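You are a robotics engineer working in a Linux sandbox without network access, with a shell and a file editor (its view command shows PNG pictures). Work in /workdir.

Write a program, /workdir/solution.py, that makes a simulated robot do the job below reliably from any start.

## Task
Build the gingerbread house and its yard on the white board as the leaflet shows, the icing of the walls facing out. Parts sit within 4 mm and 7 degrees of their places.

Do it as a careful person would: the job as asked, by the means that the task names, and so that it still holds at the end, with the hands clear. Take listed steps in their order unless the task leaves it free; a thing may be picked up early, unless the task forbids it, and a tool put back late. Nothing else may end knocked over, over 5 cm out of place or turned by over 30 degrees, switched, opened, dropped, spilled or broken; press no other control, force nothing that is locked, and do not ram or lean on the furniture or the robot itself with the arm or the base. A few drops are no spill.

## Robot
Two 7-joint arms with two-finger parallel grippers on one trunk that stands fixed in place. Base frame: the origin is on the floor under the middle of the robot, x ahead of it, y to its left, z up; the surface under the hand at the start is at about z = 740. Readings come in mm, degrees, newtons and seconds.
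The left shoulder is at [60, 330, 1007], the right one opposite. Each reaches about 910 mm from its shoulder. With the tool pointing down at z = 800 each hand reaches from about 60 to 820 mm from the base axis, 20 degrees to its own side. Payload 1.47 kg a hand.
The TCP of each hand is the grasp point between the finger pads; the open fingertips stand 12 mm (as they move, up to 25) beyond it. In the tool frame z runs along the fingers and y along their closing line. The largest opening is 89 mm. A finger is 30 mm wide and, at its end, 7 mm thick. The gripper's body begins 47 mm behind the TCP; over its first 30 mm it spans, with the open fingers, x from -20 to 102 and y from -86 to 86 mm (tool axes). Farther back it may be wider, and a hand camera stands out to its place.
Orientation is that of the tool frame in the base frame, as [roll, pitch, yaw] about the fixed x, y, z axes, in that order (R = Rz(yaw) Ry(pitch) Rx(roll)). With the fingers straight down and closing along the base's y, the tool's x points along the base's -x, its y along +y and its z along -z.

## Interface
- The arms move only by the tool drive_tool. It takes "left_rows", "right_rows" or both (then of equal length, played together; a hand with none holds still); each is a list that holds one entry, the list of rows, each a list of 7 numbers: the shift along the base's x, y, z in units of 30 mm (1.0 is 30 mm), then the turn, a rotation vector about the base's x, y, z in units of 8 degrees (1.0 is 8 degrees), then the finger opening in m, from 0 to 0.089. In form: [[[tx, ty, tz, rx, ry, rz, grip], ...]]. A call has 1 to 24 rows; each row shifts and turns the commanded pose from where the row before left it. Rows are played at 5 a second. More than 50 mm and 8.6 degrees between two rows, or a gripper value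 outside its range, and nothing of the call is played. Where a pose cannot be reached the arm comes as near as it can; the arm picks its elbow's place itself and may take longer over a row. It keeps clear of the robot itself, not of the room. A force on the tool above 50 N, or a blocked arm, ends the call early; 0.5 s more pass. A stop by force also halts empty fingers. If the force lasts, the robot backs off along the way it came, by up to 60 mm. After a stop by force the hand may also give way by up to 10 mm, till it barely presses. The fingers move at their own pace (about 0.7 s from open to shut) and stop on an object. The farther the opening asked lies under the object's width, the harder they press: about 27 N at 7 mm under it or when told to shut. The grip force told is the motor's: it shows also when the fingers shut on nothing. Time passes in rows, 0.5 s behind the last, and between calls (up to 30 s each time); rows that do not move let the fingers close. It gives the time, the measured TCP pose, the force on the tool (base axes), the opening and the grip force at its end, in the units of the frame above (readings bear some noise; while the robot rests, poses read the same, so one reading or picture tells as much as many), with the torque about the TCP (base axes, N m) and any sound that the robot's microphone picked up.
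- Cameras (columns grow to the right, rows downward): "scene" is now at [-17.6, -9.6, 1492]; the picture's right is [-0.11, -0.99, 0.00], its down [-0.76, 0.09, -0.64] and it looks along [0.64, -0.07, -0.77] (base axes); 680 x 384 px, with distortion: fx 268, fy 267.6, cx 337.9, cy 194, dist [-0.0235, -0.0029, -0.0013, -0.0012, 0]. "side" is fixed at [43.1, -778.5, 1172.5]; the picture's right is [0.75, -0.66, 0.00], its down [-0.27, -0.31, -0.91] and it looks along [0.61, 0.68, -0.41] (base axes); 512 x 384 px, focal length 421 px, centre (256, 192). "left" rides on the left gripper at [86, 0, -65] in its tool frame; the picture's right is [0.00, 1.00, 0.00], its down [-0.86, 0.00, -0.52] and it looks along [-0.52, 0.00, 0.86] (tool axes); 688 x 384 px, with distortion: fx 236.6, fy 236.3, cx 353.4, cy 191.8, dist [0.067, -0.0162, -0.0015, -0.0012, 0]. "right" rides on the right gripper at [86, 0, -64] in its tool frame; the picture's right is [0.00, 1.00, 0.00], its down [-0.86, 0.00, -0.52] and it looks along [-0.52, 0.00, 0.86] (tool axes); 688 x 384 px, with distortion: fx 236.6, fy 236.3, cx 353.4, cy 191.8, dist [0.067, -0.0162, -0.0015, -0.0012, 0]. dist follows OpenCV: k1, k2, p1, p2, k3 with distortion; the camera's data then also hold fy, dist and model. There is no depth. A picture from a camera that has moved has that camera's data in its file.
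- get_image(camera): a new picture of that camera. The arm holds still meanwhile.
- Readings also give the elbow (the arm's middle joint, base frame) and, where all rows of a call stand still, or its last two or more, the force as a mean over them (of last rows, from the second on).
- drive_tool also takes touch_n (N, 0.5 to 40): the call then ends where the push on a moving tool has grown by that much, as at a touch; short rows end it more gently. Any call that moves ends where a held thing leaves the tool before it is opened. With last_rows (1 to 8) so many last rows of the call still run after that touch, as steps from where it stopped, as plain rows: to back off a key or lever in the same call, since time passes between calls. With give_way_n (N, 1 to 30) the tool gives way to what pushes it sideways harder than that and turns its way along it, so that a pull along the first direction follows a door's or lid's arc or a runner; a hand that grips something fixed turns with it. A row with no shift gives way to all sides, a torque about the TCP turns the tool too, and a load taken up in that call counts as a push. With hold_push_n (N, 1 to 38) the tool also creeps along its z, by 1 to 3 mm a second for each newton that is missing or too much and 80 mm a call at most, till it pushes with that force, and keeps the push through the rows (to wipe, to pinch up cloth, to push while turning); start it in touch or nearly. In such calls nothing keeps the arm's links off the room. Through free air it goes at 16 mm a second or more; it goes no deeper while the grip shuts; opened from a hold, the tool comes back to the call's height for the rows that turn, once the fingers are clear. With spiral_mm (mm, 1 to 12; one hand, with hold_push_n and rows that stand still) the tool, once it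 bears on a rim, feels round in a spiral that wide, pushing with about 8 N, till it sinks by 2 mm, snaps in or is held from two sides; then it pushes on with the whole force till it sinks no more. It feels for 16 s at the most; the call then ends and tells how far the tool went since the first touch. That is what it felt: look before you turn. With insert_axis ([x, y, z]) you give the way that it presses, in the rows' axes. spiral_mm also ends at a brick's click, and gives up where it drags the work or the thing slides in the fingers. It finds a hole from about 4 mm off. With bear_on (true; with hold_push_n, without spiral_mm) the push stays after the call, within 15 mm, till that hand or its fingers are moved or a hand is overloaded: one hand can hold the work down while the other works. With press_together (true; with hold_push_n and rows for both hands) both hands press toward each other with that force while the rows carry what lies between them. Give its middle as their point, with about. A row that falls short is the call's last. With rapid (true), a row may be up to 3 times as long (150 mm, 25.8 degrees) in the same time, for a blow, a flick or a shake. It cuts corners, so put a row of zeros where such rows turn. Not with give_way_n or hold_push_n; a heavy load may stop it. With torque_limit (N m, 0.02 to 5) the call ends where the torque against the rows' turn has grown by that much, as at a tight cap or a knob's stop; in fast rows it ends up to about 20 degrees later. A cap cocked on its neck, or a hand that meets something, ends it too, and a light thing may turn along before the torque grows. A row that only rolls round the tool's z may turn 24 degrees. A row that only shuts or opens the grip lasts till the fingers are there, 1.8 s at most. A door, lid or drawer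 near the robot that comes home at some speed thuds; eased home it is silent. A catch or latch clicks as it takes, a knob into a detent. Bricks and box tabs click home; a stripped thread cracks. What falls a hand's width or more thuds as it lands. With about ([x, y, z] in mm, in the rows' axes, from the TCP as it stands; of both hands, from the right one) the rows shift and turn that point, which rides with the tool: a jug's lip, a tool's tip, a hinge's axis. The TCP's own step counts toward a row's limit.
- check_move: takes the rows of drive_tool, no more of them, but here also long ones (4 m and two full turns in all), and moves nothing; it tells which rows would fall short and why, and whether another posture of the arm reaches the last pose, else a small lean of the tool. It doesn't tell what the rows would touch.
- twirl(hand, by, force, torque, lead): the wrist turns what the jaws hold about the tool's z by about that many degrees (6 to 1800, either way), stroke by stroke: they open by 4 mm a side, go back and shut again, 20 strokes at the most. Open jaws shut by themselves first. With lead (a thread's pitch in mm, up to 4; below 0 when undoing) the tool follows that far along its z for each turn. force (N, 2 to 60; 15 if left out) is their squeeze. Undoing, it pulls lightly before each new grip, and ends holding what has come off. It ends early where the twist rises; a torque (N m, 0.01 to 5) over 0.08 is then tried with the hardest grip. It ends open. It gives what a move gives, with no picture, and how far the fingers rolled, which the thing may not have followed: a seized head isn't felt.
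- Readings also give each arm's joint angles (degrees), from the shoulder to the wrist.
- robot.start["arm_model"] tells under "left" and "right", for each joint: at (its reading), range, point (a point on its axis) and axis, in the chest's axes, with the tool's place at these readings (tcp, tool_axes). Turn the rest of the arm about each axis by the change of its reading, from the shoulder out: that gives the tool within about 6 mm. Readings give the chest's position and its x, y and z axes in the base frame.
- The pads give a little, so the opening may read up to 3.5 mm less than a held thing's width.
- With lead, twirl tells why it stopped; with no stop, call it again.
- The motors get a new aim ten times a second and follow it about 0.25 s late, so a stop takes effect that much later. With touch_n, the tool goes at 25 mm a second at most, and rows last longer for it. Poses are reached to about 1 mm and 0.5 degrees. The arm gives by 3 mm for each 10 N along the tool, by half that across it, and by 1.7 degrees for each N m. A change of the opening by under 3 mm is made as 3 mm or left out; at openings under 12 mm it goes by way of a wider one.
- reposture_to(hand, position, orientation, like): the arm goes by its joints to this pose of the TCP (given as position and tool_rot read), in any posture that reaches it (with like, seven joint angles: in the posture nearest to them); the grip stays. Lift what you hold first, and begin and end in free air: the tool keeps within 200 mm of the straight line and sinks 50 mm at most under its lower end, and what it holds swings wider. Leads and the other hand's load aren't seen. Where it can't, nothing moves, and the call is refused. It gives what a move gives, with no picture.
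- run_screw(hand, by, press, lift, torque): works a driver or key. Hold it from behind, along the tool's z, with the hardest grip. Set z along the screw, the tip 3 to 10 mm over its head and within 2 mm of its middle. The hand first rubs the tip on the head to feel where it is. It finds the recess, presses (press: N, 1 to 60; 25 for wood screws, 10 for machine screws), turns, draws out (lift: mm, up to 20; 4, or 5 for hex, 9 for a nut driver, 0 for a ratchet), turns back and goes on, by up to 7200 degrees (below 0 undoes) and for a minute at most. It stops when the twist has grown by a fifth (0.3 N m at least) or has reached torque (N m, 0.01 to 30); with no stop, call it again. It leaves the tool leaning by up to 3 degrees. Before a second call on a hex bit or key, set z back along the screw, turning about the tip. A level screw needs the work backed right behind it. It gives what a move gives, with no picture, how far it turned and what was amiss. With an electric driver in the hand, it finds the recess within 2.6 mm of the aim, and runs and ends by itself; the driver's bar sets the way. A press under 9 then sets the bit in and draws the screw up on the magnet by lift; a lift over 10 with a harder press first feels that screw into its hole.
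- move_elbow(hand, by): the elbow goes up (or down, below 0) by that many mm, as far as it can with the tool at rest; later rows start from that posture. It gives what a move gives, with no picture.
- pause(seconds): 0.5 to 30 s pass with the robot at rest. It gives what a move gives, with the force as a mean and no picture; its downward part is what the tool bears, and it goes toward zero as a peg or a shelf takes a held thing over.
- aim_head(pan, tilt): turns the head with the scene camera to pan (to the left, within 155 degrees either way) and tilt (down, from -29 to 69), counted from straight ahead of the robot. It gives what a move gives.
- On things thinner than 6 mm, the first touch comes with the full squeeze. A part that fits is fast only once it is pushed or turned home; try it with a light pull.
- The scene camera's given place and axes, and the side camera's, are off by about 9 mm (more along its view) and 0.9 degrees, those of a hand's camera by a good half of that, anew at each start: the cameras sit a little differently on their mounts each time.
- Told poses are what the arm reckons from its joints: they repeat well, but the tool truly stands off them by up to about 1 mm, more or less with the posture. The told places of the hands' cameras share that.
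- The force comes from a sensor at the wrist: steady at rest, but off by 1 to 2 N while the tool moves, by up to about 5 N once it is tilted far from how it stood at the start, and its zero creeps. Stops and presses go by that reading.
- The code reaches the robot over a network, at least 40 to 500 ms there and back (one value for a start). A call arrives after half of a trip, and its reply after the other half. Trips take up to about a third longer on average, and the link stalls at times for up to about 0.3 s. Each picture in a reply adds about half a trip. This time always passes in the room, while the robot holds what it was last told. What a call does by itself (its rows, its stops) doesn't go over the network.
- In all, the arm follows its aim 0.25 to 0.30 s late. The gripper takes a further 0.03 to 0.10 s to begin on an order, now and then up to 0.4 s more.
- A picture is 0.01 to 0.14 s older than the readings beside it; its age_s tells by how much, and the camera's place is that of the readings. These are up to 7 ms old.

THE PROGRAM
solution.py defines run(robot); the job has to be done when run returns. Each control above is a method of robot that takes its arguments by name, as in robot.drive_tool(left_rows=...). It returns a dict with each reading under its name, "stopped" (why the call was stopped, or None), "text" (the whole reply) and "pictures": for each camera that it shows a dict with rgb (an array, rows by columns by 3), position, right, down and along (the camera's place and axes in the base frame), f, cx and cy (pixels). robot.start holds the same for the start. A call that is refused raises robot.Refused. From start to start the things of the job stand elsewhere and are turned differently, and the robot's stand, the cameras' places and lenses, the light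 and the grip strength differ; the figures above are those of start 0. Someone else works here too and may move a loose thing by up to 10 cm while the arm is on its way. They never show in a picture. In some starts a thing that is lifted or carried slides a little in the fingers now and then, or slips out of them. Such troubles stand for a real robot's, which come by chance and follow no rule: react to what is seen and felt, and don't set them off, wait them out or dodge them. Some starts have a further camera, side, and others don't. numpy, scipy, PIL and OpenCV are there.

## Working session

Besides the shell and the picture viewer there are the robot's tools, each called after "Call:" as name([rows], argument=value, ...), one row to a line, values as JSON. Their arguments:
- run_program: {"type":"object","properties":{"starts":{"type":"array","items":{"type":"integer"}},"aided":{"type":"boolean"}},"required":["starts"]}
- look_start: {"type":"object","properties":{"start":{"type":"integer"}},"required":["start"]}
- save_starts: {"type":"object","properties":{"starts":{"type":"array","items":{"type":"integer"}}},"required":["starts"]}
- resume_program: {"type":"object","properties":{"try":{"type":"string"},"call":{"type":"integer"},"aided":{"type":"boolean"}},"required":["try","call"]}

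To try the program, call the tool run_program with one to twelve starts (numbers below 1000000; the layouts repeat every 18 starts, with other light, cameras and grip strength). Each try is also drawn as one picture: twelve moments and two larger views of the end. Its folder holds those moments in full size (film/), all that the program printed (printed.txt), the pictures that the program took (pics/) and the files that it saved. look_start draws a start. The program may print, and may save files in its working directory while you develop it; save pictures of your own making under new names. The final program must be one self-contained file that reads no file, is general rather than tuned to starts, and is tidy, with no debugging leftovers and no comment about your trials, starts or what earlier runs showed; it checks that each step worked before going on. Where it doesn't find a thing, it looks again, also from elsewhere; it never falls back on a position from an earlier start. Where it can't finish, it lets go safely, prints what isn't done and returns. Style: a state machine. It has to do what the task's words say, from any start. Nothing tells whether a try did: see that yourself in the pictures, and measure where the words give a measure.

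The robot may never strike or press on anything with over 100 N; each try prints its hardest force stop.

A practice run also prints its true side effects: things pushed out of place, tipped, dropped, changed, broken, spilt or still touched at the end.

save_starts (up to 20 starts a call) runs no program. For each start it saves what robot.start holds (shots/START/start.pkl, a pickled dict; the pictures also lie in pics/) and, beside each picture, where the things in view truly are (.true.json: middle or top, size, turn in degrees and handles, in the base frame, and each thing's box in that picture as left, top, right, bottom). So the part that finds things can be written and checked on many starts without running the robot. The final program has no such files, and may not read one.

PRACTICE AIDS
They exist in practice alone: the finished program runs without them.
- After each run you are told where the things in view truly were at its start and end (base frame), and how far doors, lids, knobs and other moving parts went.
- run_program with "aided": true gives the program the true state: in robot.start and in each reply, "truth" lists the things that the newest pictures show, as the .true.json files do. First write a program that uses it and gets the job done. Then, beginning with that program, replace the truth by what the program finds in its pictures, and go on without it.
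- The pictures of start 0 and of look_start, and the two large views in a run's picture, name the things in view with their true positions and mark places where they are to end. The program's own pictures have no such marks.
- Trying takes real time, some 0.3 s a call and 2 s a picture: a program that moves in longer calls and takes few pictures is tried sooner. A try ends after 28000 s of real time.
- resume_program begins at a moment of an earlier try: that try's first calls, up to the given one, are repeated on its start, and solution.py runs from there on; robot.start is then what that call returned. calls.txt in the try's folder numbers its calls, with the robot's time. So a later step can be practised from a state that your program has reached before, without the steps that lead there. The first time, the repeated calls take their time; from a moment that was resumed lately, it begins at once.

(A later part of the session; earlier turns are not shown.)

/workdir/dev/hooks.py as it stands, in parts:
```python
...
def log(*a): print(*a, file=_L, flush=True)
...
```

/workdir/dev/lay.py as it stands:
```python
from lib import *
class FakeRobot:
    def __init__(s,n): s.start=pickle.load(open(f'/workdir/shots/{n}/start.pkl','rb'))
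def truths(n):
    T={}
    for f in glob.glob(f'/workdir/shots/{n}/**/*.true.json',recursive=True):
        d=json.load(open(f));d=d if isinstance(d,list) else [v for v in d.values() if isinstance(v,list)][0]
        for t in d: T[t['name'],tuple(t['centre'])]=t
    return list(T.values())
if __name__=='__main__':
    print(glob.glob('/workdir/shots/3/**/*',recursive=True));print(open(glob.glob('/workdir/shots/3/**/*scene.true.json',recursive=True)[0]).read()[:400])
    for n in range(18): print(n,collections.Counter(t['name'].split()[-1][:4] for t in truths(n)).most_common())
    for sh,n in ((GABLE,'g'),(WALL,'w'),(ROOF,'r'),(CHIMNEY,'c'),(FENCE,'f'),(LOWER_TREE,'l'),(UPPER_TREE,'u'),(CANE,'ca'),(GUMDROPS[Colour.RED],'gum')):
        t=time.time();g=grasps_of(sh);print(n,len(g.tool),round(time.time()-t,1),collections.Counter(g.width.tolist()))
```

```bash
cd /workdir; awk '/#39[0-9] /,/#470/' runs/029_start121/log.txt | grep -v "^    search\|^    sight" | cut -c1-190 | head -90
```

```text
783s #390 GIVE_UP 
783s #390 CARRY 
    meas wall v[109] s0.82 c0.71 n145 err[ 4.3  0.4 -3.3] tilt 1/50 | -0.17 [  5.5   0.  -22.3  -0.   -0.7  -0. ] 
    fit rack v[110] s0.54 c0.00 n215 [-1.3 -0.2  0.   0.   0.   0.2] 
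788s #393 AIM 
    meas wall v[111] s0.76 c0.75 n145 err[ 3.6  0.3 -3.1] tilt 1/50 | -0.13 [ -9.1   0.  -16.7   0.   12.7   0. ] 
    fit rack v[111] s0.52 c0.00 n232 [-1.6 -0.1  0.  -0.   0.   0. ] 
790s #395 INSERT 
      push 3.5 [-0.7  0.3 14.6  0.3  0.2  0.3] op 5.6 touch
      push 7 [-0.3 -0.4 14.6 -0.3  0.2 -0.3] op 5.6 touch
798s #402 SHOW 
      STOP drive_tool stopped in row 12 (left hand): the held thing left the tool; the commanded pose is now the measured one
      move failed left [  64.6 -108.6   22.5   -4.3    2.3  -23. ] F [0.  0.3 0.7] J [  7.   7.   6. 108.   5.  74.  35.] spare 151
801s #403 CARRY 
      grip 0.0 -> 0.0 22.9 N F [-0.1 -0.1  0.5]
      grip 0.0 -> 0.0 22.2 N F [-0.1  0.   0.6]
803s #405 SEEK left wall
    fit board v[112] s0.85 c0.00 n129 [0.1 2.5 0.  0.  0.  0.1] err[ 0.4 -0.3  0. ] tilt 0/0
    fit rack v[112] s0.74 c0.00 n104 [ 0.  -0.   0.   0.   0.  -0.5] 
    fit rack v[112] s0.75 c0.00 n266 [ 0.   0.3  0.   0.  -0.   0.2] 
    fit board v[113, 114, 115] s0.72 c0.00 n1025 [-0.  -0.3 -0.3  0.   0.  -0. ] err[-0.4 -0.4 -0.3] tilt 0/0
      reg left wall None [520.2 223.  752.6] [-0.12, 0.97, 0.2]
      reg left wall None [520.2 223.  752.6] [0.12, -0.97, 0.2]
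839s #420 INSPECT 
    fit board v[119, 120, 121] s0.82 c0.00 n1039 [ 0.  0.  0.  0. -0. -0.] err[-0.3 -0.   0. ] tilt 0/0
    meas gable v[119, 120, 121] s0.20 c0.15 n500 err[-0.7  7.7  0.4] tilt 1/9 | +0.80 [ 0.3 -7.6 -0.8  8.7 -0.   0.3] TAKEN err[-0.1 -0.  -0.4] tilt 9/9
      reg door gable None [591.   72.1 799.6] [-0.0, 0.16, 0.99]
    meas gable v[119, 120, 121] s0.19 c0.73 n630 err[ 2.5 49.5 45. ] tilt 1/104 | +0.10 [ 1.4  0.5 12.  -5.2  1.8 -4.9] TAKEN err[-1.7 44.7 61. ] tilt 6/104
857s #426 SEEK door gable
    fit board v[122] s0.80 c0.00 n156 [-0.1 -0.4  0.   0.   0.  -0.1] err[0.3 0.1 0. ] tilt 0/0
    fit rack v[122] s0.74 c0.00 n104 [-0.3 -0.1  0.   0.   0.  -0.1] 
    fit rack v[122] s0.74 c0.00 n265 [-0.3 -1.1  0.   0.  -0.  -0.2] 
    fit board v[123, 124, 125] s0.81 c0.00 n1188 [ 0.1  0.1  0.1  0.  -0.   0. ] err[-0.2 -0.   0.1] tilt 0/0
      reg door gable None [737.5  85.6 754.5] [-0.02, 0.97, -0.23]
898s #441 SEEK window gable
    fit board v[129] s0.82 c0.00 n148 [0.1 0.9 0.  0.  0.  0.1] err[ 0.2 -0.   0. ] tilt 0/0
    fit rack v[129] s0.73 c0.00 n104 [ 0.4 -1.1 -0.   0.  -0.   0.3] 
    fit rack v[129] s0.74 c0.00 n265 [-0.9 -2.3 -0.   0.  -0.   0.2] 
    fit board v[130, 131, 132] s0.89 c0.00 n1053 [ 0.1  0.1 -0.2 -0.  -0.   0. ] err[-0.3  0.1 -0.2] tilt 0/0
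      reg window gable None [591.1  72.1 799.8] [0.0, 0.16, 0.99]
945s #456 PLAN window gable
    left cost 7.2 w7.0 to a rack grasp [ 0.   0.  75.9] [ 0.  0. -1.] cam [1. 0. 0.] cpu 0.3
945s #456 APPROACH 
    meas gable v[136] s0.76 c1.00 n147 err[-0.3 -0.3 -0.1] tilt 9/9 | +0.00 [-0.2 -0.4  0.1  0.   0.1  0.6] 
      reg window gable None [590.7  72.2 799.8] [0.0, 0.16, 0.99]
954s #458 GRASP 
      grip 0.0 -> 6.0 27.6 N F [0.2 0.3 0.4]
    learn gable v[137] s0.76 c0.86 n133 [ 3.4 -0.   0.6  0.  -0.9  0. ] err[ 2.3 -0.   0.4] tilt 9/9
967s #467 CARRY 
    meas gable v[138] s0.79 c0.88 n143 err[ 2.3  0.1 -0. ] tilt 9/9 | -0.12 [-4.3  0.   6.7 -0.  -5.1  0. ] 
    fit rack v[139] s0.70 c0.00 n210 [ 4.  -2.4  0.   0.  -0.  -1.3] 
972s #470 AIM 
```

```bash
cd /workdir; cat dev/rv.py dev/rs.py; cat src/33_fit.py src/35_search.py; cd dev; python rv.py 029_start121 60 61 62 80
```

```text
from lib import *
NM={'board':BOARD,'gable':GABLE,'wall':WALL,'roof':ROOF,'chimney':CHIMNEY,'fence':FENCE,'lower':LOWER_TREE,'upper':UPPER_TREE,'cane':CANE,'leaflet':LEAFLET,'hrack':HOUSE_RACK,'yrack':YARD_RACK,**{c.name.lower():s for c,s in GUMDROPS.items()}}
def rec(d):
    d=glob.glob(f'/workdir/runs/{d}*')[0] if not d.startswith('/') else d
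    return pickle.load(open(d+'/rec.pkl','rb'))
def pic(r): return {**r['pic'],'rgb':cv2.imdecode(r['pic']['rgb'],1)}
def vw(r): return View(pic(r),r['pose'] if 'pose' in r else told_camera(r['pic'])@r['correction'],r['white'],r['tool'],r['opening'])
def show(r,scale=1.4,label='',crop=None,only=None):
    v=vw(r);items=[(NM[n],p) for n,p in r['fits'] if n in NM and (only is None or n in only)]
    return draw(v,items,scale,gain=1.15,flip=r['tool'] is not None,label=label+' '+r['state']+' '+r['part'],crop=crop)
def terr(r,shape,pose):
    c=[t for t in r['truth'] or [] if SH.get(t['name']) is shape]
    if not c: return np.full(3,np.nan)
    m=apply(pose,shape.middle);t=min(c,key=lambda t:length(m-t['centre']));return (m-t['centre'])@pose[:3,:3]
if __name__=='__main__':
    R=rec(sys.argv[1]);ids=list(map(int,sys.argv[2:]))
    sheet([show(R[i],1.4 if len(ids)<7 else .93,str(i)) for i in ids],2 if len(ids)<7 else 3)
from t18 import *
from rv import *
def restore(run,view=-1,part=None,pose=None):
    "builder with the table as it was believed at a view"
    S=pickle.load(open(glob.glob(f'/workdir/runs/{run}*/snaps.pkl')[0],'rb'));s=S[max(S)] if view==-1 else S[view]
    class R: start=s['start'];Refused=Exception
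    b=Builder(R);T=[b.table.board,b.table.leaflet,*b.table.racks,*b.table.parts]
    for t,(c,local,seat) in zip(T,s['things']):
        t.carrier,t.local=None if c is None else T[c],local
        if isinstance(t,Part): t.seat=t.goal if seat=='goal' else None if seat is None else b.table.slots[seat]
    for r in b.table.racks:
        if r.local[2,3]>760:
            r.local=r.local@shift(0,0,-2)
            for p in b.table.parts:
                if p.carrier is r: p.local=shift(0,0,2)@p.local
    b.part=next((p for p in b.table.parts if not p.done),None)
    return b
def why(b,p,arms=None):
    o=Obstacles(b.table.bodies(p))
    for arm,e in b.picks(p,o).items():
        for w in np.unique(e.grasps.width):
            ix=np.flatnonzero((e.grasps.width==w));st=arm.strain(e.tools[:,ix]).min(0);fin=ix[np.isfinite(e.least[ix])]
            ok=[(round(c,1),lean(e.tools[t,i])) for i in fin[np.argsort(e.least[fin])][:600] for c,t in [e.best(i,60)] if t is not None]
            print(arm.side,w,'n',len(ix),'reach',np.isfinite(st).sum(),'ground',len(fin),'free',len(ok),sorted(ok)[:3])
# ------------------------------------------------------------------ fitting shapes to pictures

Fit = collections.namedtuple('Fit', 'pose information support samples')


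def fit(shape, pose, views, spread, bodies=(), pivot=None, reaches=(4, 2.5, 2)):
    """Moves a shape so that its edges lie on the pictures' edges.

    spread tells how far it may have moved along and about the axes of the pivot (if none is given:
    the base's axes, through its middle); bodies may hide it.
    The result's support is the share of its visible edges that the pictures confirm.
    """
    start = shift(apply(pose, shape.middle)) if pivot is None else pivot
    pose, local = start, inverse(start) @ pose
    prior = np.diag(1 / np.square(np.maximum(spread, 1e-3)))
    nudges = np.array([motion(0.01 * step) for step in np.eye(6)])
    information, agreement = prior, []
    for reach in reaches:
        matches = []
        for view in views:
            shown = view.outline(shape, pose @ local, bodies)
            if len(shown):
                points = apply(local, shape.edge[shown])
                pixels = view.project(apply(pose, points))
                along = view.project(apply(pose @ local, shape.edge[shown] + shape.along[shown])) - pixels
                across, offsets, strengths = view.steps(pixels, unit(along), reach)
                clarity = strengths ** 2 / (strengths ** 2 + WEAK_STEP ** 2) * strengths / (strengths[:, :1] + 1e-6)
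                weight = np.minimum(np.linalg.norm(along, axis=1), 1)
                matches.append((view, points, across, (pixels * across).sum(1)[:, None] + offsets, clarity, weight))
        for width in np.geomspace(reach * 0.6, max(reach * 0.25, 0.6), 4):
            information, pull, agreement = prior.copy(), -prior @ step_between(start, pose), []
            for view, points, across, found, clarity, weight in matches:
                here = (view.project(apply(pose, points)) * across).sum(1)
                slopes = np.array([(view.project(apply(pose @ nudge, points)) * across).sum(1) - here
                                   for nudge in nudges]).T / 0.01
                errors = found - here[:, None]
                trust = clarity * np.exp(-0.5 * (errors / width) ** 2)
                trust *= weight[:, None] / (trust.sum(1, keepdims=True) + 0.3)
                information += slopes.T @ (slopes * trust.sum(1, keepdims=True))
                pull += slopes.T @ (trust * errors).sum(1)
                agreement.append(np.c_[(clarity * np.exp(-0.5 * errors ** 2)).max(1) * weight, weight])
            pose = pose @ motion(1.3 * np.linalg.solve(information, pull))
    confirmed, samples = np.vstack(agreement).sum(0) if agreement else (0.0, 0.0)
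    return Fit(pose @ local, information - prior, float(confirmed / max(samples, 1)), float(samples))


def calibrate(views, fits):
    """Finds how a hand's camera really sits, from the board as it was fitted in several pictures.

    Returns the correction to the camera's pose, the board's pose, and each picture's misfit.
    """
    first = rested(fits[0].pose, BOARD_TOP)
    arm_noise = np.diag(np.square([0.3, 0.3, 0.3, 0.08, 0.08, 0.08]))
    scales = [np.linalg.cholesky(np.linalg.inv(np.linalg.inv(found.information + 1e-3 * np.eye(6)) + arm_noise)).T
              for found in fits]

    def board(guess):
        return first @ motion(np.r_[guess[6:9], 0, 0, guess[9]])

    def misfits(guess):
        return np.array([scale @ step_between(board(guess), about(view.pose, motion(guess[:6])) @ found.pose)
                         for view, found, scale in zip(views, fits, scales)])

    spread = (6, 6, 12, 1, 1, 1, 50, 50, 0.2, 10)
    best = least_squares(lambda guess: np.r_[misfits(guess).ravel(), guess / spread], np.zeros(10)).x
    return motion(best[:6]), board(best), np.linalg.norm(misfits(best), axis=1)


def pads_offset(views, correction, opening):
    """The step from the told TCP to the middle between the pads, from pictures with the same opening."""
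    views = [copy.copy(view) for view in views]
    for view in views:
        view.pose, view.fingers = inverse(view.fingers[0][1]) @ view.pose @ correction, []
    found = fit(pads_shape(opening), np.eye(4), views, (1, 2, 1, 0, 0, 0), pivot=np.eye(4), reaches=(6, 4, 2.5, 2))
    return shift(0, np.clip(found.pose[1, 3], -2, 2), 0)


# ------------------------------------------------------------------ searching pictures for shapes

DICE = np.random.default_rng(0)
Sighting = collections.namedtuple('Sighting', 'pose support colour samples')
UNSEEN = Sighting(None, 0.0, 0.0, 0.0)


def scatter(spread, count):
    """Random small motions; spread gives their sizes along and about the axes."""
    steps = DICE.normal(size=(count, 6)) * spread
    poses = np.tile(np.eye(4), (count, 1, 1))
    poses[:, :3, 3], poses[:, :3, :3] = steps[:, :3], Rotation.from_rotvec(steps[:, 3:], degrees=True).as_matrix()
    return poses


def resemblance(shape, poses, views, blur, count):
    """A quick score for each of many poses, from so many samples of the shape's edges and faces."""
    edge, skin = (np.linspace(0, len(samples) - 1, count).astype(int) for samples in (shape.edge, shape.skin))
    axes, places = transposed(poses[:, :3, :3]), poses[:, None, :3, 3]
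    points = np.vstack([shape.edge[edge], shape.edge[edge] + shape.along[edge], shape.skin[skin]]) @ axes + places
    score = np.zeros(len(poses))
    for view in views:
        eye = ((view.eye - places) @ poses[:, :3, :3])[:, 0]
        a, b, front = (eye @ normals.T > (normals * samples).sum(1) for normals, samples in (
            (shape.normal_a[edge], shape.edge[edge]), (shape.normal_b[edge], shape.edge[edge]),
            (shape.skin_normal[skin], shape.skin[skin])))
        pixels = view.project(points)
        u, v = np.moveaxis(np.clip(pixels + 0.5, 0, view.size - 1).astype(int), -1, 0)
        along = unit(pixels[:, count:-count] - pixels[:, :count])
        (ridges, likeness), clear = view.cues(blur), view.clear[v, u]
        ridges = ridges[v[:, :count], u[:, :count]]
        lined = ridges[..., 0] * (2 * along[..., 0] ** 2 - 1) + ridges[..., 1] * 2 * along[..., 0] * along[..., 1]
        tinted = likeness[v[:, -count:], u[:, -count:], shape.skin_colour[skin]] / 255
        showing = (a != b) + 0.4 * (a & b & shape.crease[edge])
        score += ((lined - 0.15) * showing * clear[:, :count]).sum(1) / np.maximum(showing.sum(1), 1)
        score += ((tinted - 0.4) * front * clear[:, -count:]).sum(1) / np.maximum(front.sum(1), 1)
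    return score


def guesses(shape, colour, views, rests, bodies=(), count=20000, near=None, radius=0.0):
    """Poses that put a shape onto pixels of one of its colours which the bodies don't explain.

    rests are the shape's poses before any turn about the vertical or level shift.
    The poses lie anywhere on the table, or about within a radius of the place near.
    """
    weights = []
    for view in views:
        weight = (view.likeness[..., colour] / 255 * view.clear * view.beside(bodies)).ravel() ** 2 + 1e-9
        if near is not None:
            weight *= 1e-9 + (np.linalg.norm(view.ground - near[:2], axis=1) < radius + shape.radius)
        weights.append(weight)
    poses = []
    for view, weight in zip(views, weights):
        share = 1 + int(count * weight.sum() / sum(map(np.sum, weights)))
        v, u = np.divmod(DICE.choice(len(weight), share, p=weight / weight.sum()), view.size[0])
        some = scatter((0, 0, 0, 0, 0, 1e4), share) @ np.array(rests)[DICE.integers(len(rests), size=share)]
        spots = shape.skin[DICE.choice(np.flatnonzero(shape.skin_colour == colour), share)]
        spots = np.einsum('nij,nj->ni', some[:, :3, :3], spots) + some[:, :3, 3]
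        some[:, :3, 3] += view.at_height(np.c_[u, v], spots[:, 2]) - spots
        poses.append(some)
    poses = np.vstack(poses)
    return poses[(np.abs(poses[:, :2, 3] - (600, 0)) < (400, 800)).all(1)]


def sight(shape, pose, views, spread, bodies=(), pivot=None, reaches=(4, 2.5, 2)):
    """Fits a shape, and tells also how much of it shows its proper colour."""
    found, tints = fit(shape, pose, views, spread, bodies, pivot, reaches), [np.zeros(0)]
    for view in views:
        seen, u, v = view.faces(shape, found.pose, bodies)
        tints.append(view.likeness[v, u, shape.skin_colour[seen]] / 255)
    tints = np.hstack(tints)
    return Sighting(found.pose, found.support, float(tints.sum() / max(len(tints), 1)), found.samples)


def search(shape, poses, views, spread, bodies=(), pivot=None, tries=4):
    """The best sighting that grows out of the given poses; spread and pivot are those of fit."""
    if not len(poses):
        return UNSEEN
    nearest = min(length(apply(poses[0], shape.middle) - view.eye) for view in views)
    blurs = [6, 3, 1.5] if 240 * shape.radius / nearest > 110 else [3, 1.5, 1]
    for count, keep in ((30, 2500), (100, 400)):
        if len(poses) > keep:
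            scores = [resemblance(shape, poses[i:i + 300], views, blurs[0], count) for i in range(0, len(poses), 300)]
            poses = poses[np.argsort(-np.hstack(scores))[:keep]]
    corners = np.array([(*shape.low, 1), (*shape.high, 1), (shape.low[0], *shape.high[1:], 1)])
    climbed = []
    while len(poses) and len(climbed) < 3 * tries:
        pose = poses[0]
        poses = poses[np.linalg.norm(corners @ transposed(poses - pose), axis=2).max(1) > 0.25 * shape.radius + 5]
        for blur, scale in zip(np.repeat(blurs, 3), np.geomspace(1, 0.12, 9)):
            centre = shift(apply(pose, shape.middle)) if pivot is None else pivot
            trials = np.vstack([[pose], about(centre, scatter(np.array(spread) * scale, 60)) @ pose])
            scores = resemblance(shape, trials, views, blur, 160)
            pose = trials[scores.argmax()]
        climbed.append((scores.max(), pose))
    sightings = []
    for _, pose in sorted(climbed, key=lambda pair: -pair[0]):
        if len(sightings) < tries and all(max(apart(pose, other.pose)) > 4 for other in sightings):
            sightings.append(sight(shape, pose, views, spread, bodies, pivot, (blurs[0] + 1, 3, 2.5, 2)))
    return max(sightings, key=merit)


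def merit(sighting):
    return (sighting.support + 0.5 * min(sighting.colour, 0.75)) * sighting.samples / (sighting.samples + 12)


def likeliest(*sightings):
    """The first sighting, unless a later one is clearly better."""
    return functools.reduce(lambda a, b: b if merit(b) > merit(a) + 0.07 else a, sightings)


def convincing(sighting, leniency=0.0):
    return sighting.support > 0.5 - leniency and sighting.colour > 0.2 - leniency and sighting.samples > 25
```

View /workdir/pics/t.png

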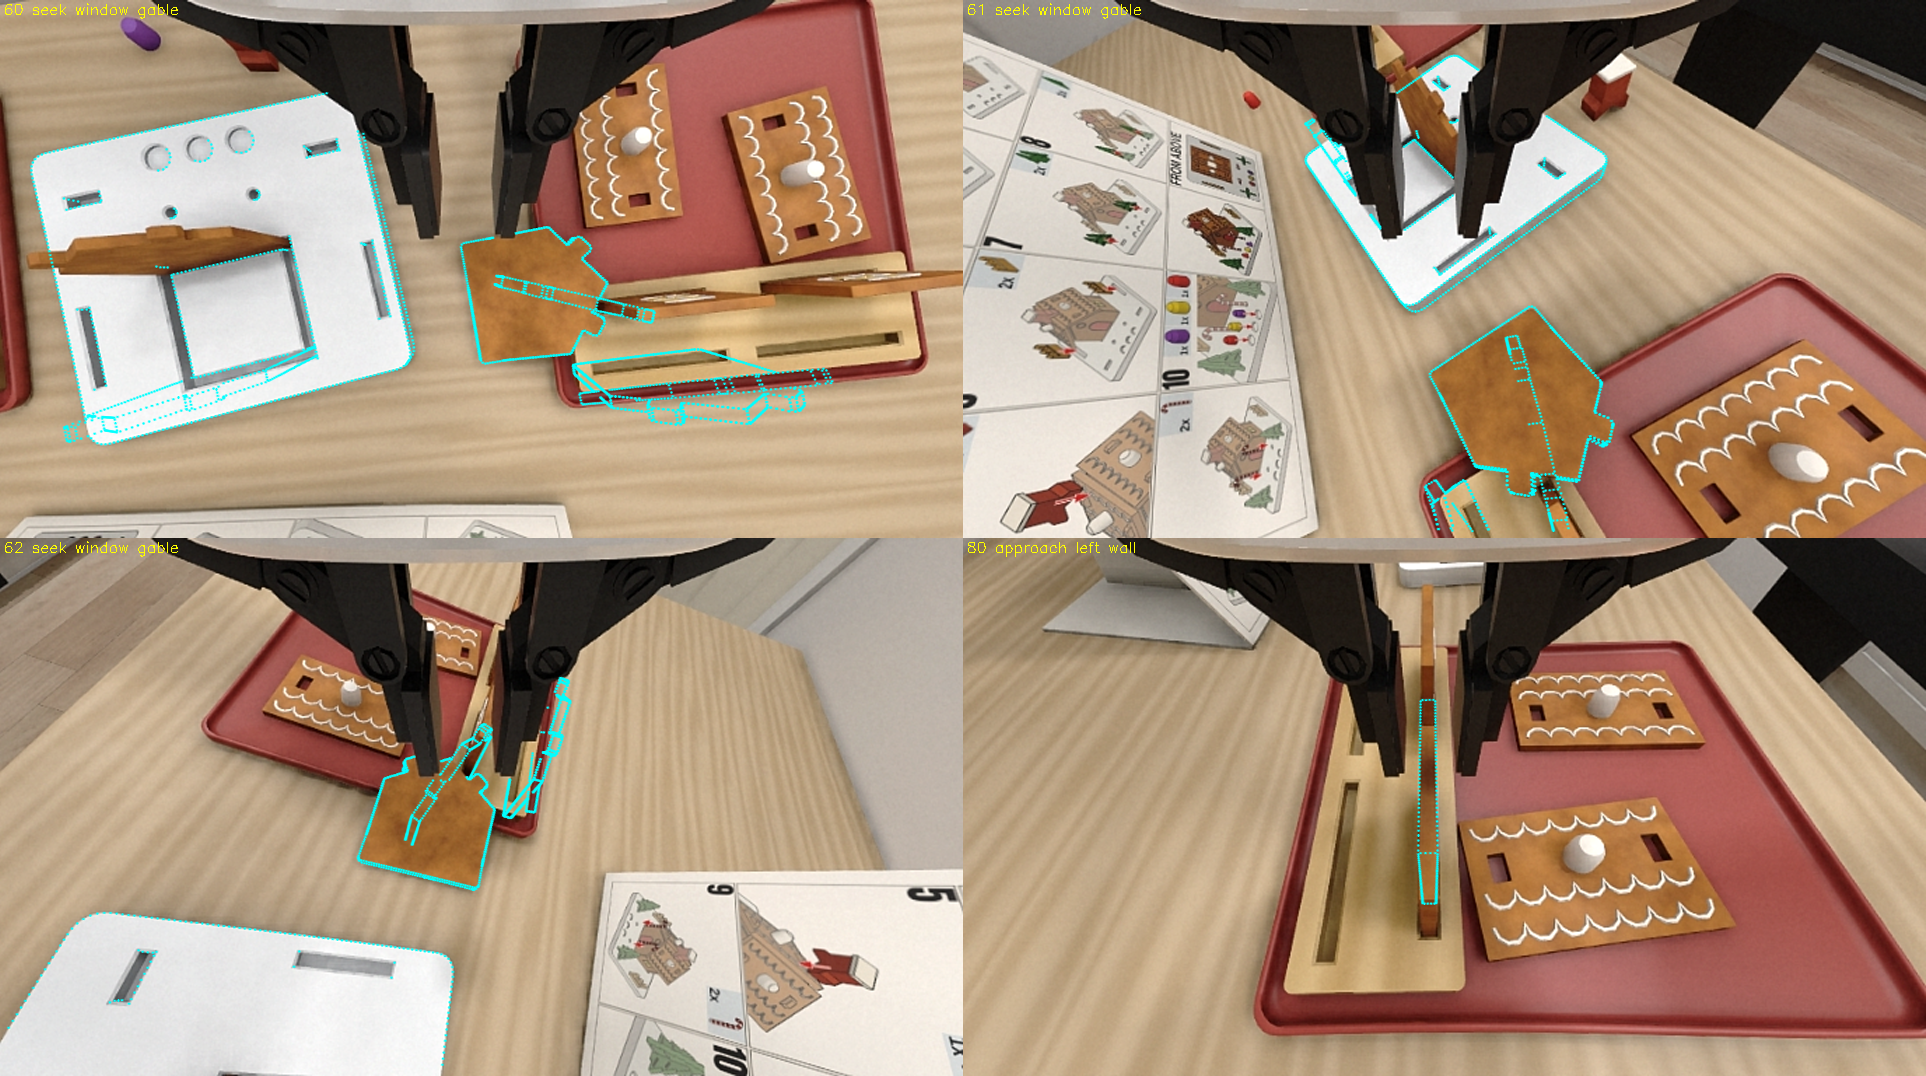

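```bash
cd /workdir; python - <<'E'
import re,glob,numpy as np,collections
S=collections.defaultdict(list)
for f in sorted(glob.glob('runs/02[4-9]*/log.txt')):
    st='';part=''
    for l in open(f):
        m=re.match(r'\d+s #\d+ (\w+) ?(.*)',l)
        if m:
            st=m[1]
            if m[2].strip(): part=m[2].strip()
        m=re.match(r'\s+fit rack v\S+.* s([\d.]+) c\S+ n(\d+)',l)
        if m: S[st,'house' if 'gable' in part or 'wall' in part else 'yard'].append((float(m[1]),int(m[2]),f[5:17]))
for k,v in S.items():
    a=np.array([x[0] for x in v]);print(k,len(v),np.percentile(a,[0,5,25,50,95]).round(2),sorted(v)[:5])
E
grep -n "fit rack\|'rack'\|_follow\|follow" dev/hooks.py | head
```

```text
('SURVEY', 'yard') 42 [0.6  0.62 0.68 0.7  0.81] [(0.6, 1296, '026_start112'), (0.62, 2047, '024_start100'), (0.62, 2183, '024_start101'), (0.63, 1462, '024_start102'), (0.65, 2081, '029_start121')]
('SEEK', 'yard') 147 [0.61 0.69 0.75 0.79 0.89] [(0.61, 669, '024_start105'), (0.65, 760, '026_start112'), (0.65, 1700, '024_start100'), (0.67, 731, '024_start99/'), (0.67, 1613, '029_start121')]
('CARRY', 'yard') 21 [0.59 0.6  0.63 0.75 0.83] [(0.59, 297, '025_start100'), (0.6, 319, '025_start100'), (0.6, 742, '024_start100'), (0.62, 339, '025_start100'), (0.62, 339, '025_start100')]
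('AIM', 'yard') 65 [0.53 0.54 0.6  0.62 0.76] [(0.53, 276, '025_start100'), (0.53, 297, '025_start100'), (0.54, 275, '025_start100'), (0.54, 296, '025_start100'), (0.54, 296, '025_start100')]
('APPROACH', 'house') 88 [0.53 0.59 0.66 0.69 0.75] [(0.53, 312, '029_start121'), (0.56, 264, '028_start117'), (0.57, 245, '026_start110'), (0.58, 274, '024_start99/'), (0.59, 312, '028_start117')]
('APPROACH', 'yard') 176 [0.14 0.61 0.67 0.7  0.79] [(0.14, 630, '026_start112'), (0.58, 642, '026_start107'), (0.58, 648, '024_start101'), (0.59, 528, '029_start121'), (0.59, 652, '024_start99/')]
('CHECK', 'yard') 4 [0.77 0.77 0.79 0.81 0.83] [(0.77, 468, '024_start105'), (0.8, 469, '024_start105'), (0.82, 450, '024_start105'), (0.83, 448, '024_start105')]
('SEEK', 'house') 37 [0.56 0.68 0.7  0.74 0.88] [(0.56, 743, '029_start121'), (0.67, 104, '029_start121'), (0.68, 992, '029_start120'), (0.69, 285, '026_start109'), (0.69, 285, '026_start109')]
('CARRY', 'house') 2 [0.54 0.55 0.58 0.62 0.69] [(0.54, 215, '029_start121'), (0.7, 210, '029_start121')]
('AIM', 'house') 2 [0.52 0.53 0.56 0.59 0.65] [(0.52, 232, '029_start121'), (0.66, 200, '029_start121')]
('CHECK', 'house') 1 [0.69 0.69 0.69 0.69 0.69] [(0.69, 284, '029_start121')]
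72:            nm = _NAMES.get(shape, 'rack')
```

```bash
cd /workdir/dev; cat ed.py; cat t18.py | head -30; sed -n 1,140p hooks.py
```

```text
def _p(f): return '/workdir/'+(f if '/' in f else 'src/'+f)
def sub(f,a,b):
    f=_p(f);s=open(f).read(); assert s.count(a)>=1,(f,a); open(f,'w').write(s.replace(a,b))
def cut(f,a,b,new):
    f=_p(f);s=open(f).read();i=s.index(a);j=s.index(b,i) if b else len(s);open(f,'w').write(s[:i]+new+s[j:])
from lay import *
W=pickle.load(open('worlds.pkl','rb'))
def table(n):
    tb=Table();b,l,rs,ps=W[n];tb.board.put(b);tb.leaflet.put(l)
    for r,p in zip(tb.racks,rs): r.put(rested(p,RACK_TOP))
    for q,p in zip(tb.parts,ps):
        if p is not None: q.put(p)
    return tb
def lean(T): return round(angle_between(-Z,T[:3,2]))
if __name__=='__main__':
  for n in map(int,sys.argv[1:]):
    tb=table(n);arms=[Arm(FakeRobot(n),s) for s in('left','right')];out=[];t=time.time()
    for p in tb.parts:
        o=Obstacles(tb.bodies(p));pl=plan_transfer(arms,p.pose,p.source(),p.goal,o)
        nm=''.join(w[0] for w in p.name.split())
        if pl is None: out.append(f'{nm}:NONE'+str(p.pose[:2,3].round()))
        else:
            a=p.pose@pl.pick_turn@pl.grasp;b=p.goal.pose@pl.place_turn@pl.grasp
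            out.append(f'{nm}:{pl.arm.side[0]}{pl.cost:.0f}({lean(a)},{lean(b)})'+(f'w{pl.width:.0f}' if pl.width>28 else ''))
        p.put(p.goal.pose,tb.board);p.seat=p.goal
    print(n,round(time.time()-t),' '.join(out),flush=True)


# ================= development hooks (not part of the final program)
import pickle, time, traceback
np.set_printoptions(suppress=True, precision=1, linewidth=200)
_L = open('log.txt', 'w'); _G = dict(t=0, truth=None, calls=0, b=None, rec=[], state='', pics=0)
_NAMES = {BOARD: 'board', GABLE: 'gable', WALL: 'wall', ROOF: 'roof', CHIMNEY: 'chimney', FENCE: 'fence', LOWER_TREE: 'lower', UPPER_TREE: 'upper', CANE: 'cane', LEAFLET: 'leaflet', HOUSE_RACK: 'hrack', YARD_RACK: 'yrack', **{s: c.name.lower() for c, s in GUMDROPS.items()}}
_SH = {'snow board': BOARD, 'door gable': GABLE, 'window gable': GABLE, 'gingerbread wall': WALL, 'gingerbread roof': ROOF, 'biscuit chimney': CHIMNEY, 'biscuit fence': FENCE, 'tree lower half': LOWER_TREE, 'tree upper half': UPPER_TREE, 'candy cane': CANE}
def log(*a): print(*a, file=_L, flush=True)
def _err(shape, pose):
    c = [t for t in _G['truth'] or [] if _SH.get(t['name']) is shape]
    if not c or pose is None: return ''
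    m = apply(pose, shape.middle); t = min(c, key=lambda t: length(m - t['centre']))
    return f"err{(m - t['centre']) @ pose[:3, :3]} tilt {angle_between(Z, pose[:3, 2]):.0f}/{t['tilt']}"
class _Spy:
    def __init__(s, r): s.r = r; s.start = r.start; s.Refused = r.Refused
    def __getattr__(s, n):
        f = getattr(s.r, n)
        def g(**k):
            r = f(**k); _G['calls'] += 1; _G['t'] = r.get('time', _G['t'])
            if n == 'get_image':
                _G['pics'] += 1
                if 'truth' in r: _G['truth'] = r['truth']
            else: _G['last'] = {k: v for k, v in r.items() if k not in ('pictures', 'truth', 'text')}
            if n == 'get_image': pass
            elif r.get('stopped') and _G['state'] != 'insert': log('      STOP', n, str(r['stopped'])[:110])
            for line in r.get('text', '').split('\n'):
                if 'sound' in line.lower() or 'heard' in line.lower(): log('      SOUND', line[:120])
            return r
        return g
def _wrap(cls, name, after):
    f = getattr(cls, name)
    def g(self, *a, **k):
        r = f(self, *a, **k); after(self, r, *a, **k); return r
    setattr(cls, name, g)
def _F(side): return np.array(_G['last'][side + '_ft_force'])
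def _moved(arm, ok, *goals, **k):
    if _G['state'] == 'insert' and (k.get('stride') == 1.4 or not ok):
        b = _G['b']; log('      push', k.get('touch_n'), step_between(b.job.seat.pose @ b.job.place_turn, b.part.pose), 'op', arm.opening, 'touch' if arm.stopped else '')
    elif not ok: log('      move failed', arm.side, step_between(goals[-1], arm.pose), 'F', _F(arm.side), 'J', np.round(_G['last'][arm.side + '_joint angles']), 'spare', round(float(arm.spare_reach(goals[-1]))))
_wrap(Arm, 'move', _moved)
_wrap(Arm, 'set_grip', lambda arm, r, o: log(f"      grip {o:.1f} -> {arm.opening} {_G['last'][arm.side + '_gripper_force']} N F", _F(arm.side)))
_po0 = pads_offset
def pads_offset(*a):
    r = _po0(*a); log('    pads', r[1, 3].round(2)); return r
_wrap(Table, 'register', lambda t, r, p, pose: p.done or log('      reg', p.name, p.seat and p.seat.name, p.middle, p.pose[2, :3].round(2).tolist()))
_me0 = measure
_lk0 = likeliest
def likeliest(*s):
    _G['lk'] = s; return _lk0(*s)
def measure(shape, pose, views, *aa, **k):
    _depth[0] += 1; r = _me0(shape, pose, views, *aa, **k); a, b = _G['lk'][0], _G['lk'][-1]; _depth[0] -= 1
    sh = shape if shape in _NAMES else _G['b'].part.shape
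    for v in views: _G['rec'][v.n]['fits'].append((_NAMES[sh], r.pose))
    m = shift(sh.middle)
    log(f"    meas {_NAMES[sh]} v{[v.n for v in views]} s{a.support:.2f} c{a.colour:.2f} n{a.samples:.0f}", _err(sh, a.pose), f"| {merit(b) - merit(a):+.2f}", step_between(pose @ m, b.pose @ m), 'TAKEN ' + _err(sh, b.pose) if r is not a else '')
    return r
_view0 = View.__init__
def _view(self, picture, pose, white, tool=None, opening=0.0):
    _view0(self, picture, pose, white, tool, opening); self.n = len(_G['rec'])
    _G['rec'].append(dict(pic={**picture, 'rgb': cv2.imencode('.png', picture['rgb'])[1]}, tool=tool, opening=opening, pose=pose, white=white, truth=_G['truth'], state=_G['state'], part=getattr(_G['b'].part, 'name', ''), fits=[], bodies=[(_NAMES[s], p) for s, p in _G['b'].table.bodies() if s in _NAMES]))
View.__init__ = _view
_depth = [0]
def _spy(name):
    f = globals()[name]
    def g(shape, pose, views, *a, **k):
        _depth[0] += 1
        try: r = f(shape, pose, views, *a, **k)
        finally: _depth[0] -= 1
        if not _depth[0] and r.pose is not None:
            if _G['state'] in ('grasp', 'show'): shape = _G['b'].part.shape
            nm = _NAMES.get(shape, 'rack')
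            for v in views: _G['rec'][v.n]['fits'].append((nm, r.pose))
            if _G['state'] != 'calibrate': log(f"    {'learn' if _G['state'] in ('grasp', 'show') else 'seen' if _G['state'] == 'approach' and name == 'sight' else name} {nm} v{[v.n for v in views]} s{r.support:.2f} c{getattr(r, 'colour', 0):.2f} n{r.samples:.0f}", step_between(pose, r.pose) if name != 'search' else r.pose[:3, 3], _err(shape, r.pose))
        return r
    globals()[name] = g
for _n in ('fit', 'sight', 'search'): _spy(_n)
_cal0 = calibrate
def calibrate(v, f):
    r = _cal0(v, f); log('    calibrate', len(v), step_between(np.eye(4), r[0]), r[2], _err(BOARD, r[1])); return r
_pd0 = plan_drag
def plan_drag(*a):
    r = _pd0(*a); log('    drag', r and (r[0].side, r[0].split(r[1]), r[2])); return r
_route0 = plan_route
def plan_route(arm, goal, *a, **k):
    r = _route0(arm, goal, *a, **k)
    if r is None and a[-1] < 3: log('      NO ROUTE', arm.side, arm.split(arm.pose), arm.split(goal))
    return r
def _things(b): return [b.table.board, b.table.leaflet, *b.table.racks, *b.table.parts]
def _snap(b):
    T = _things(b); S = b.table.slots
    return dict(start={**_G['start'], **_G['last']}, arms=[(a.mount, a.white, a.grip) for a in b.arms], scene=(b.scene_correction, b.scene_white), early=[T.index(p) for p in b.early],
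                things=[(T.index(t.carrier) if t.carrier else None, t.local, 'goal' if getattr(t, 'done', 0) else S.index(t.seat) if getattr(t, 'seat', None) in S else None) for t in T])
def _state(name):
    f = getattr(Builder, name)
    def g(self):
        _G['b'] = self; _G['state'] = name; t = time.process_time()
        if name != 'choose': log(f"{_G['t']:.0f}s #{_G['calls']} {name.upper()}", getattr(self.part, 'name', '') if name in ('plan', 'seek') else '')
        elif all(p.pose is not None for p in self.table.parts): _G['snaps'][_G['calls']] = _snap(self); pickle.dump(_G['snaps'], open('snaps.pkl', 'wb'))
        r = _TRICK(self, name) or f(self)
        if name == 'plan' and self.job:
            j = self.job; log(f'    {j.arm.side} cost {j.cost:.1f} w{j.width} to {j.seat.name} grasp', j.grasp[:3, 3], j.grasp[:3, 2], 'cam', j.grasp[:3, 0], f'cpu {time.process_time() - t:.1f}')
        return r
    setattr(Builder, name, g)
for _s in State:
    if _s is not State.DONE: _state(_s.name.lower())
_RESUME = None
def _TRICK(b, name): pass
_init0 = Builder.__init__
def _init(b, robot):
    _init0(b, robot); _G['b'] = b
    if _RESUME:
        T = _things(b); b.scene_correction, b.scene_white = _RESUME['scene']; b.early = [T[i] for i in _RESUME['early']]
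        for a, v in zip(b.arms, _RESUME['arms']): a.mount, a.white, a.grip = v
        for t, (c, local, seat) in zip(T, _RESUME['things']):
            t.carrier, t.local = None if c is None else T[c], local
            if isinstance(t, Part): t.seat = t.goal if seat == 'goal' else None if seat is None else b.table.slots[seat]
        for r in b.table.racks:
            if r.local[2, 3] > 760:
                r.local = r.local @ shift(0, 0, -2)
                for p in b.table.parts:
                    if p.carrier is r: p.local = shift(0, 0, 2) @ p.local
        b.orient = lambda: (b.__dict__.pop('orient'), State.CHOOSE)[1]
Builder.__init__ = _init
_run0 = run
def run(robot):
    spy = _Spy(robot); _G['snaps'] = {}
    if _RESUME: spy.start = _RESUME['start']; _G['calls'] = _RESUME['calls']
    _G['start'] = _G['last'] = {k: v for k, v in spy.start.items() if k not in ('pictures', 'truth', 'text')}
    try: _run0(spy)
    except Exception: log(traceback.format_exc()); print(traceback.format_exc()[-700:])
    log(f"END {_G['t']:.0f}s calls {_G['calls']} pics {_G['pics']} cpu {time.process_time():.0f} mem {__import__('resource').getrusage(0).ru_maxrss // 1024}")
    pickle.dump(_G['rec'], open('rec.pkl', 'wb'))
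```

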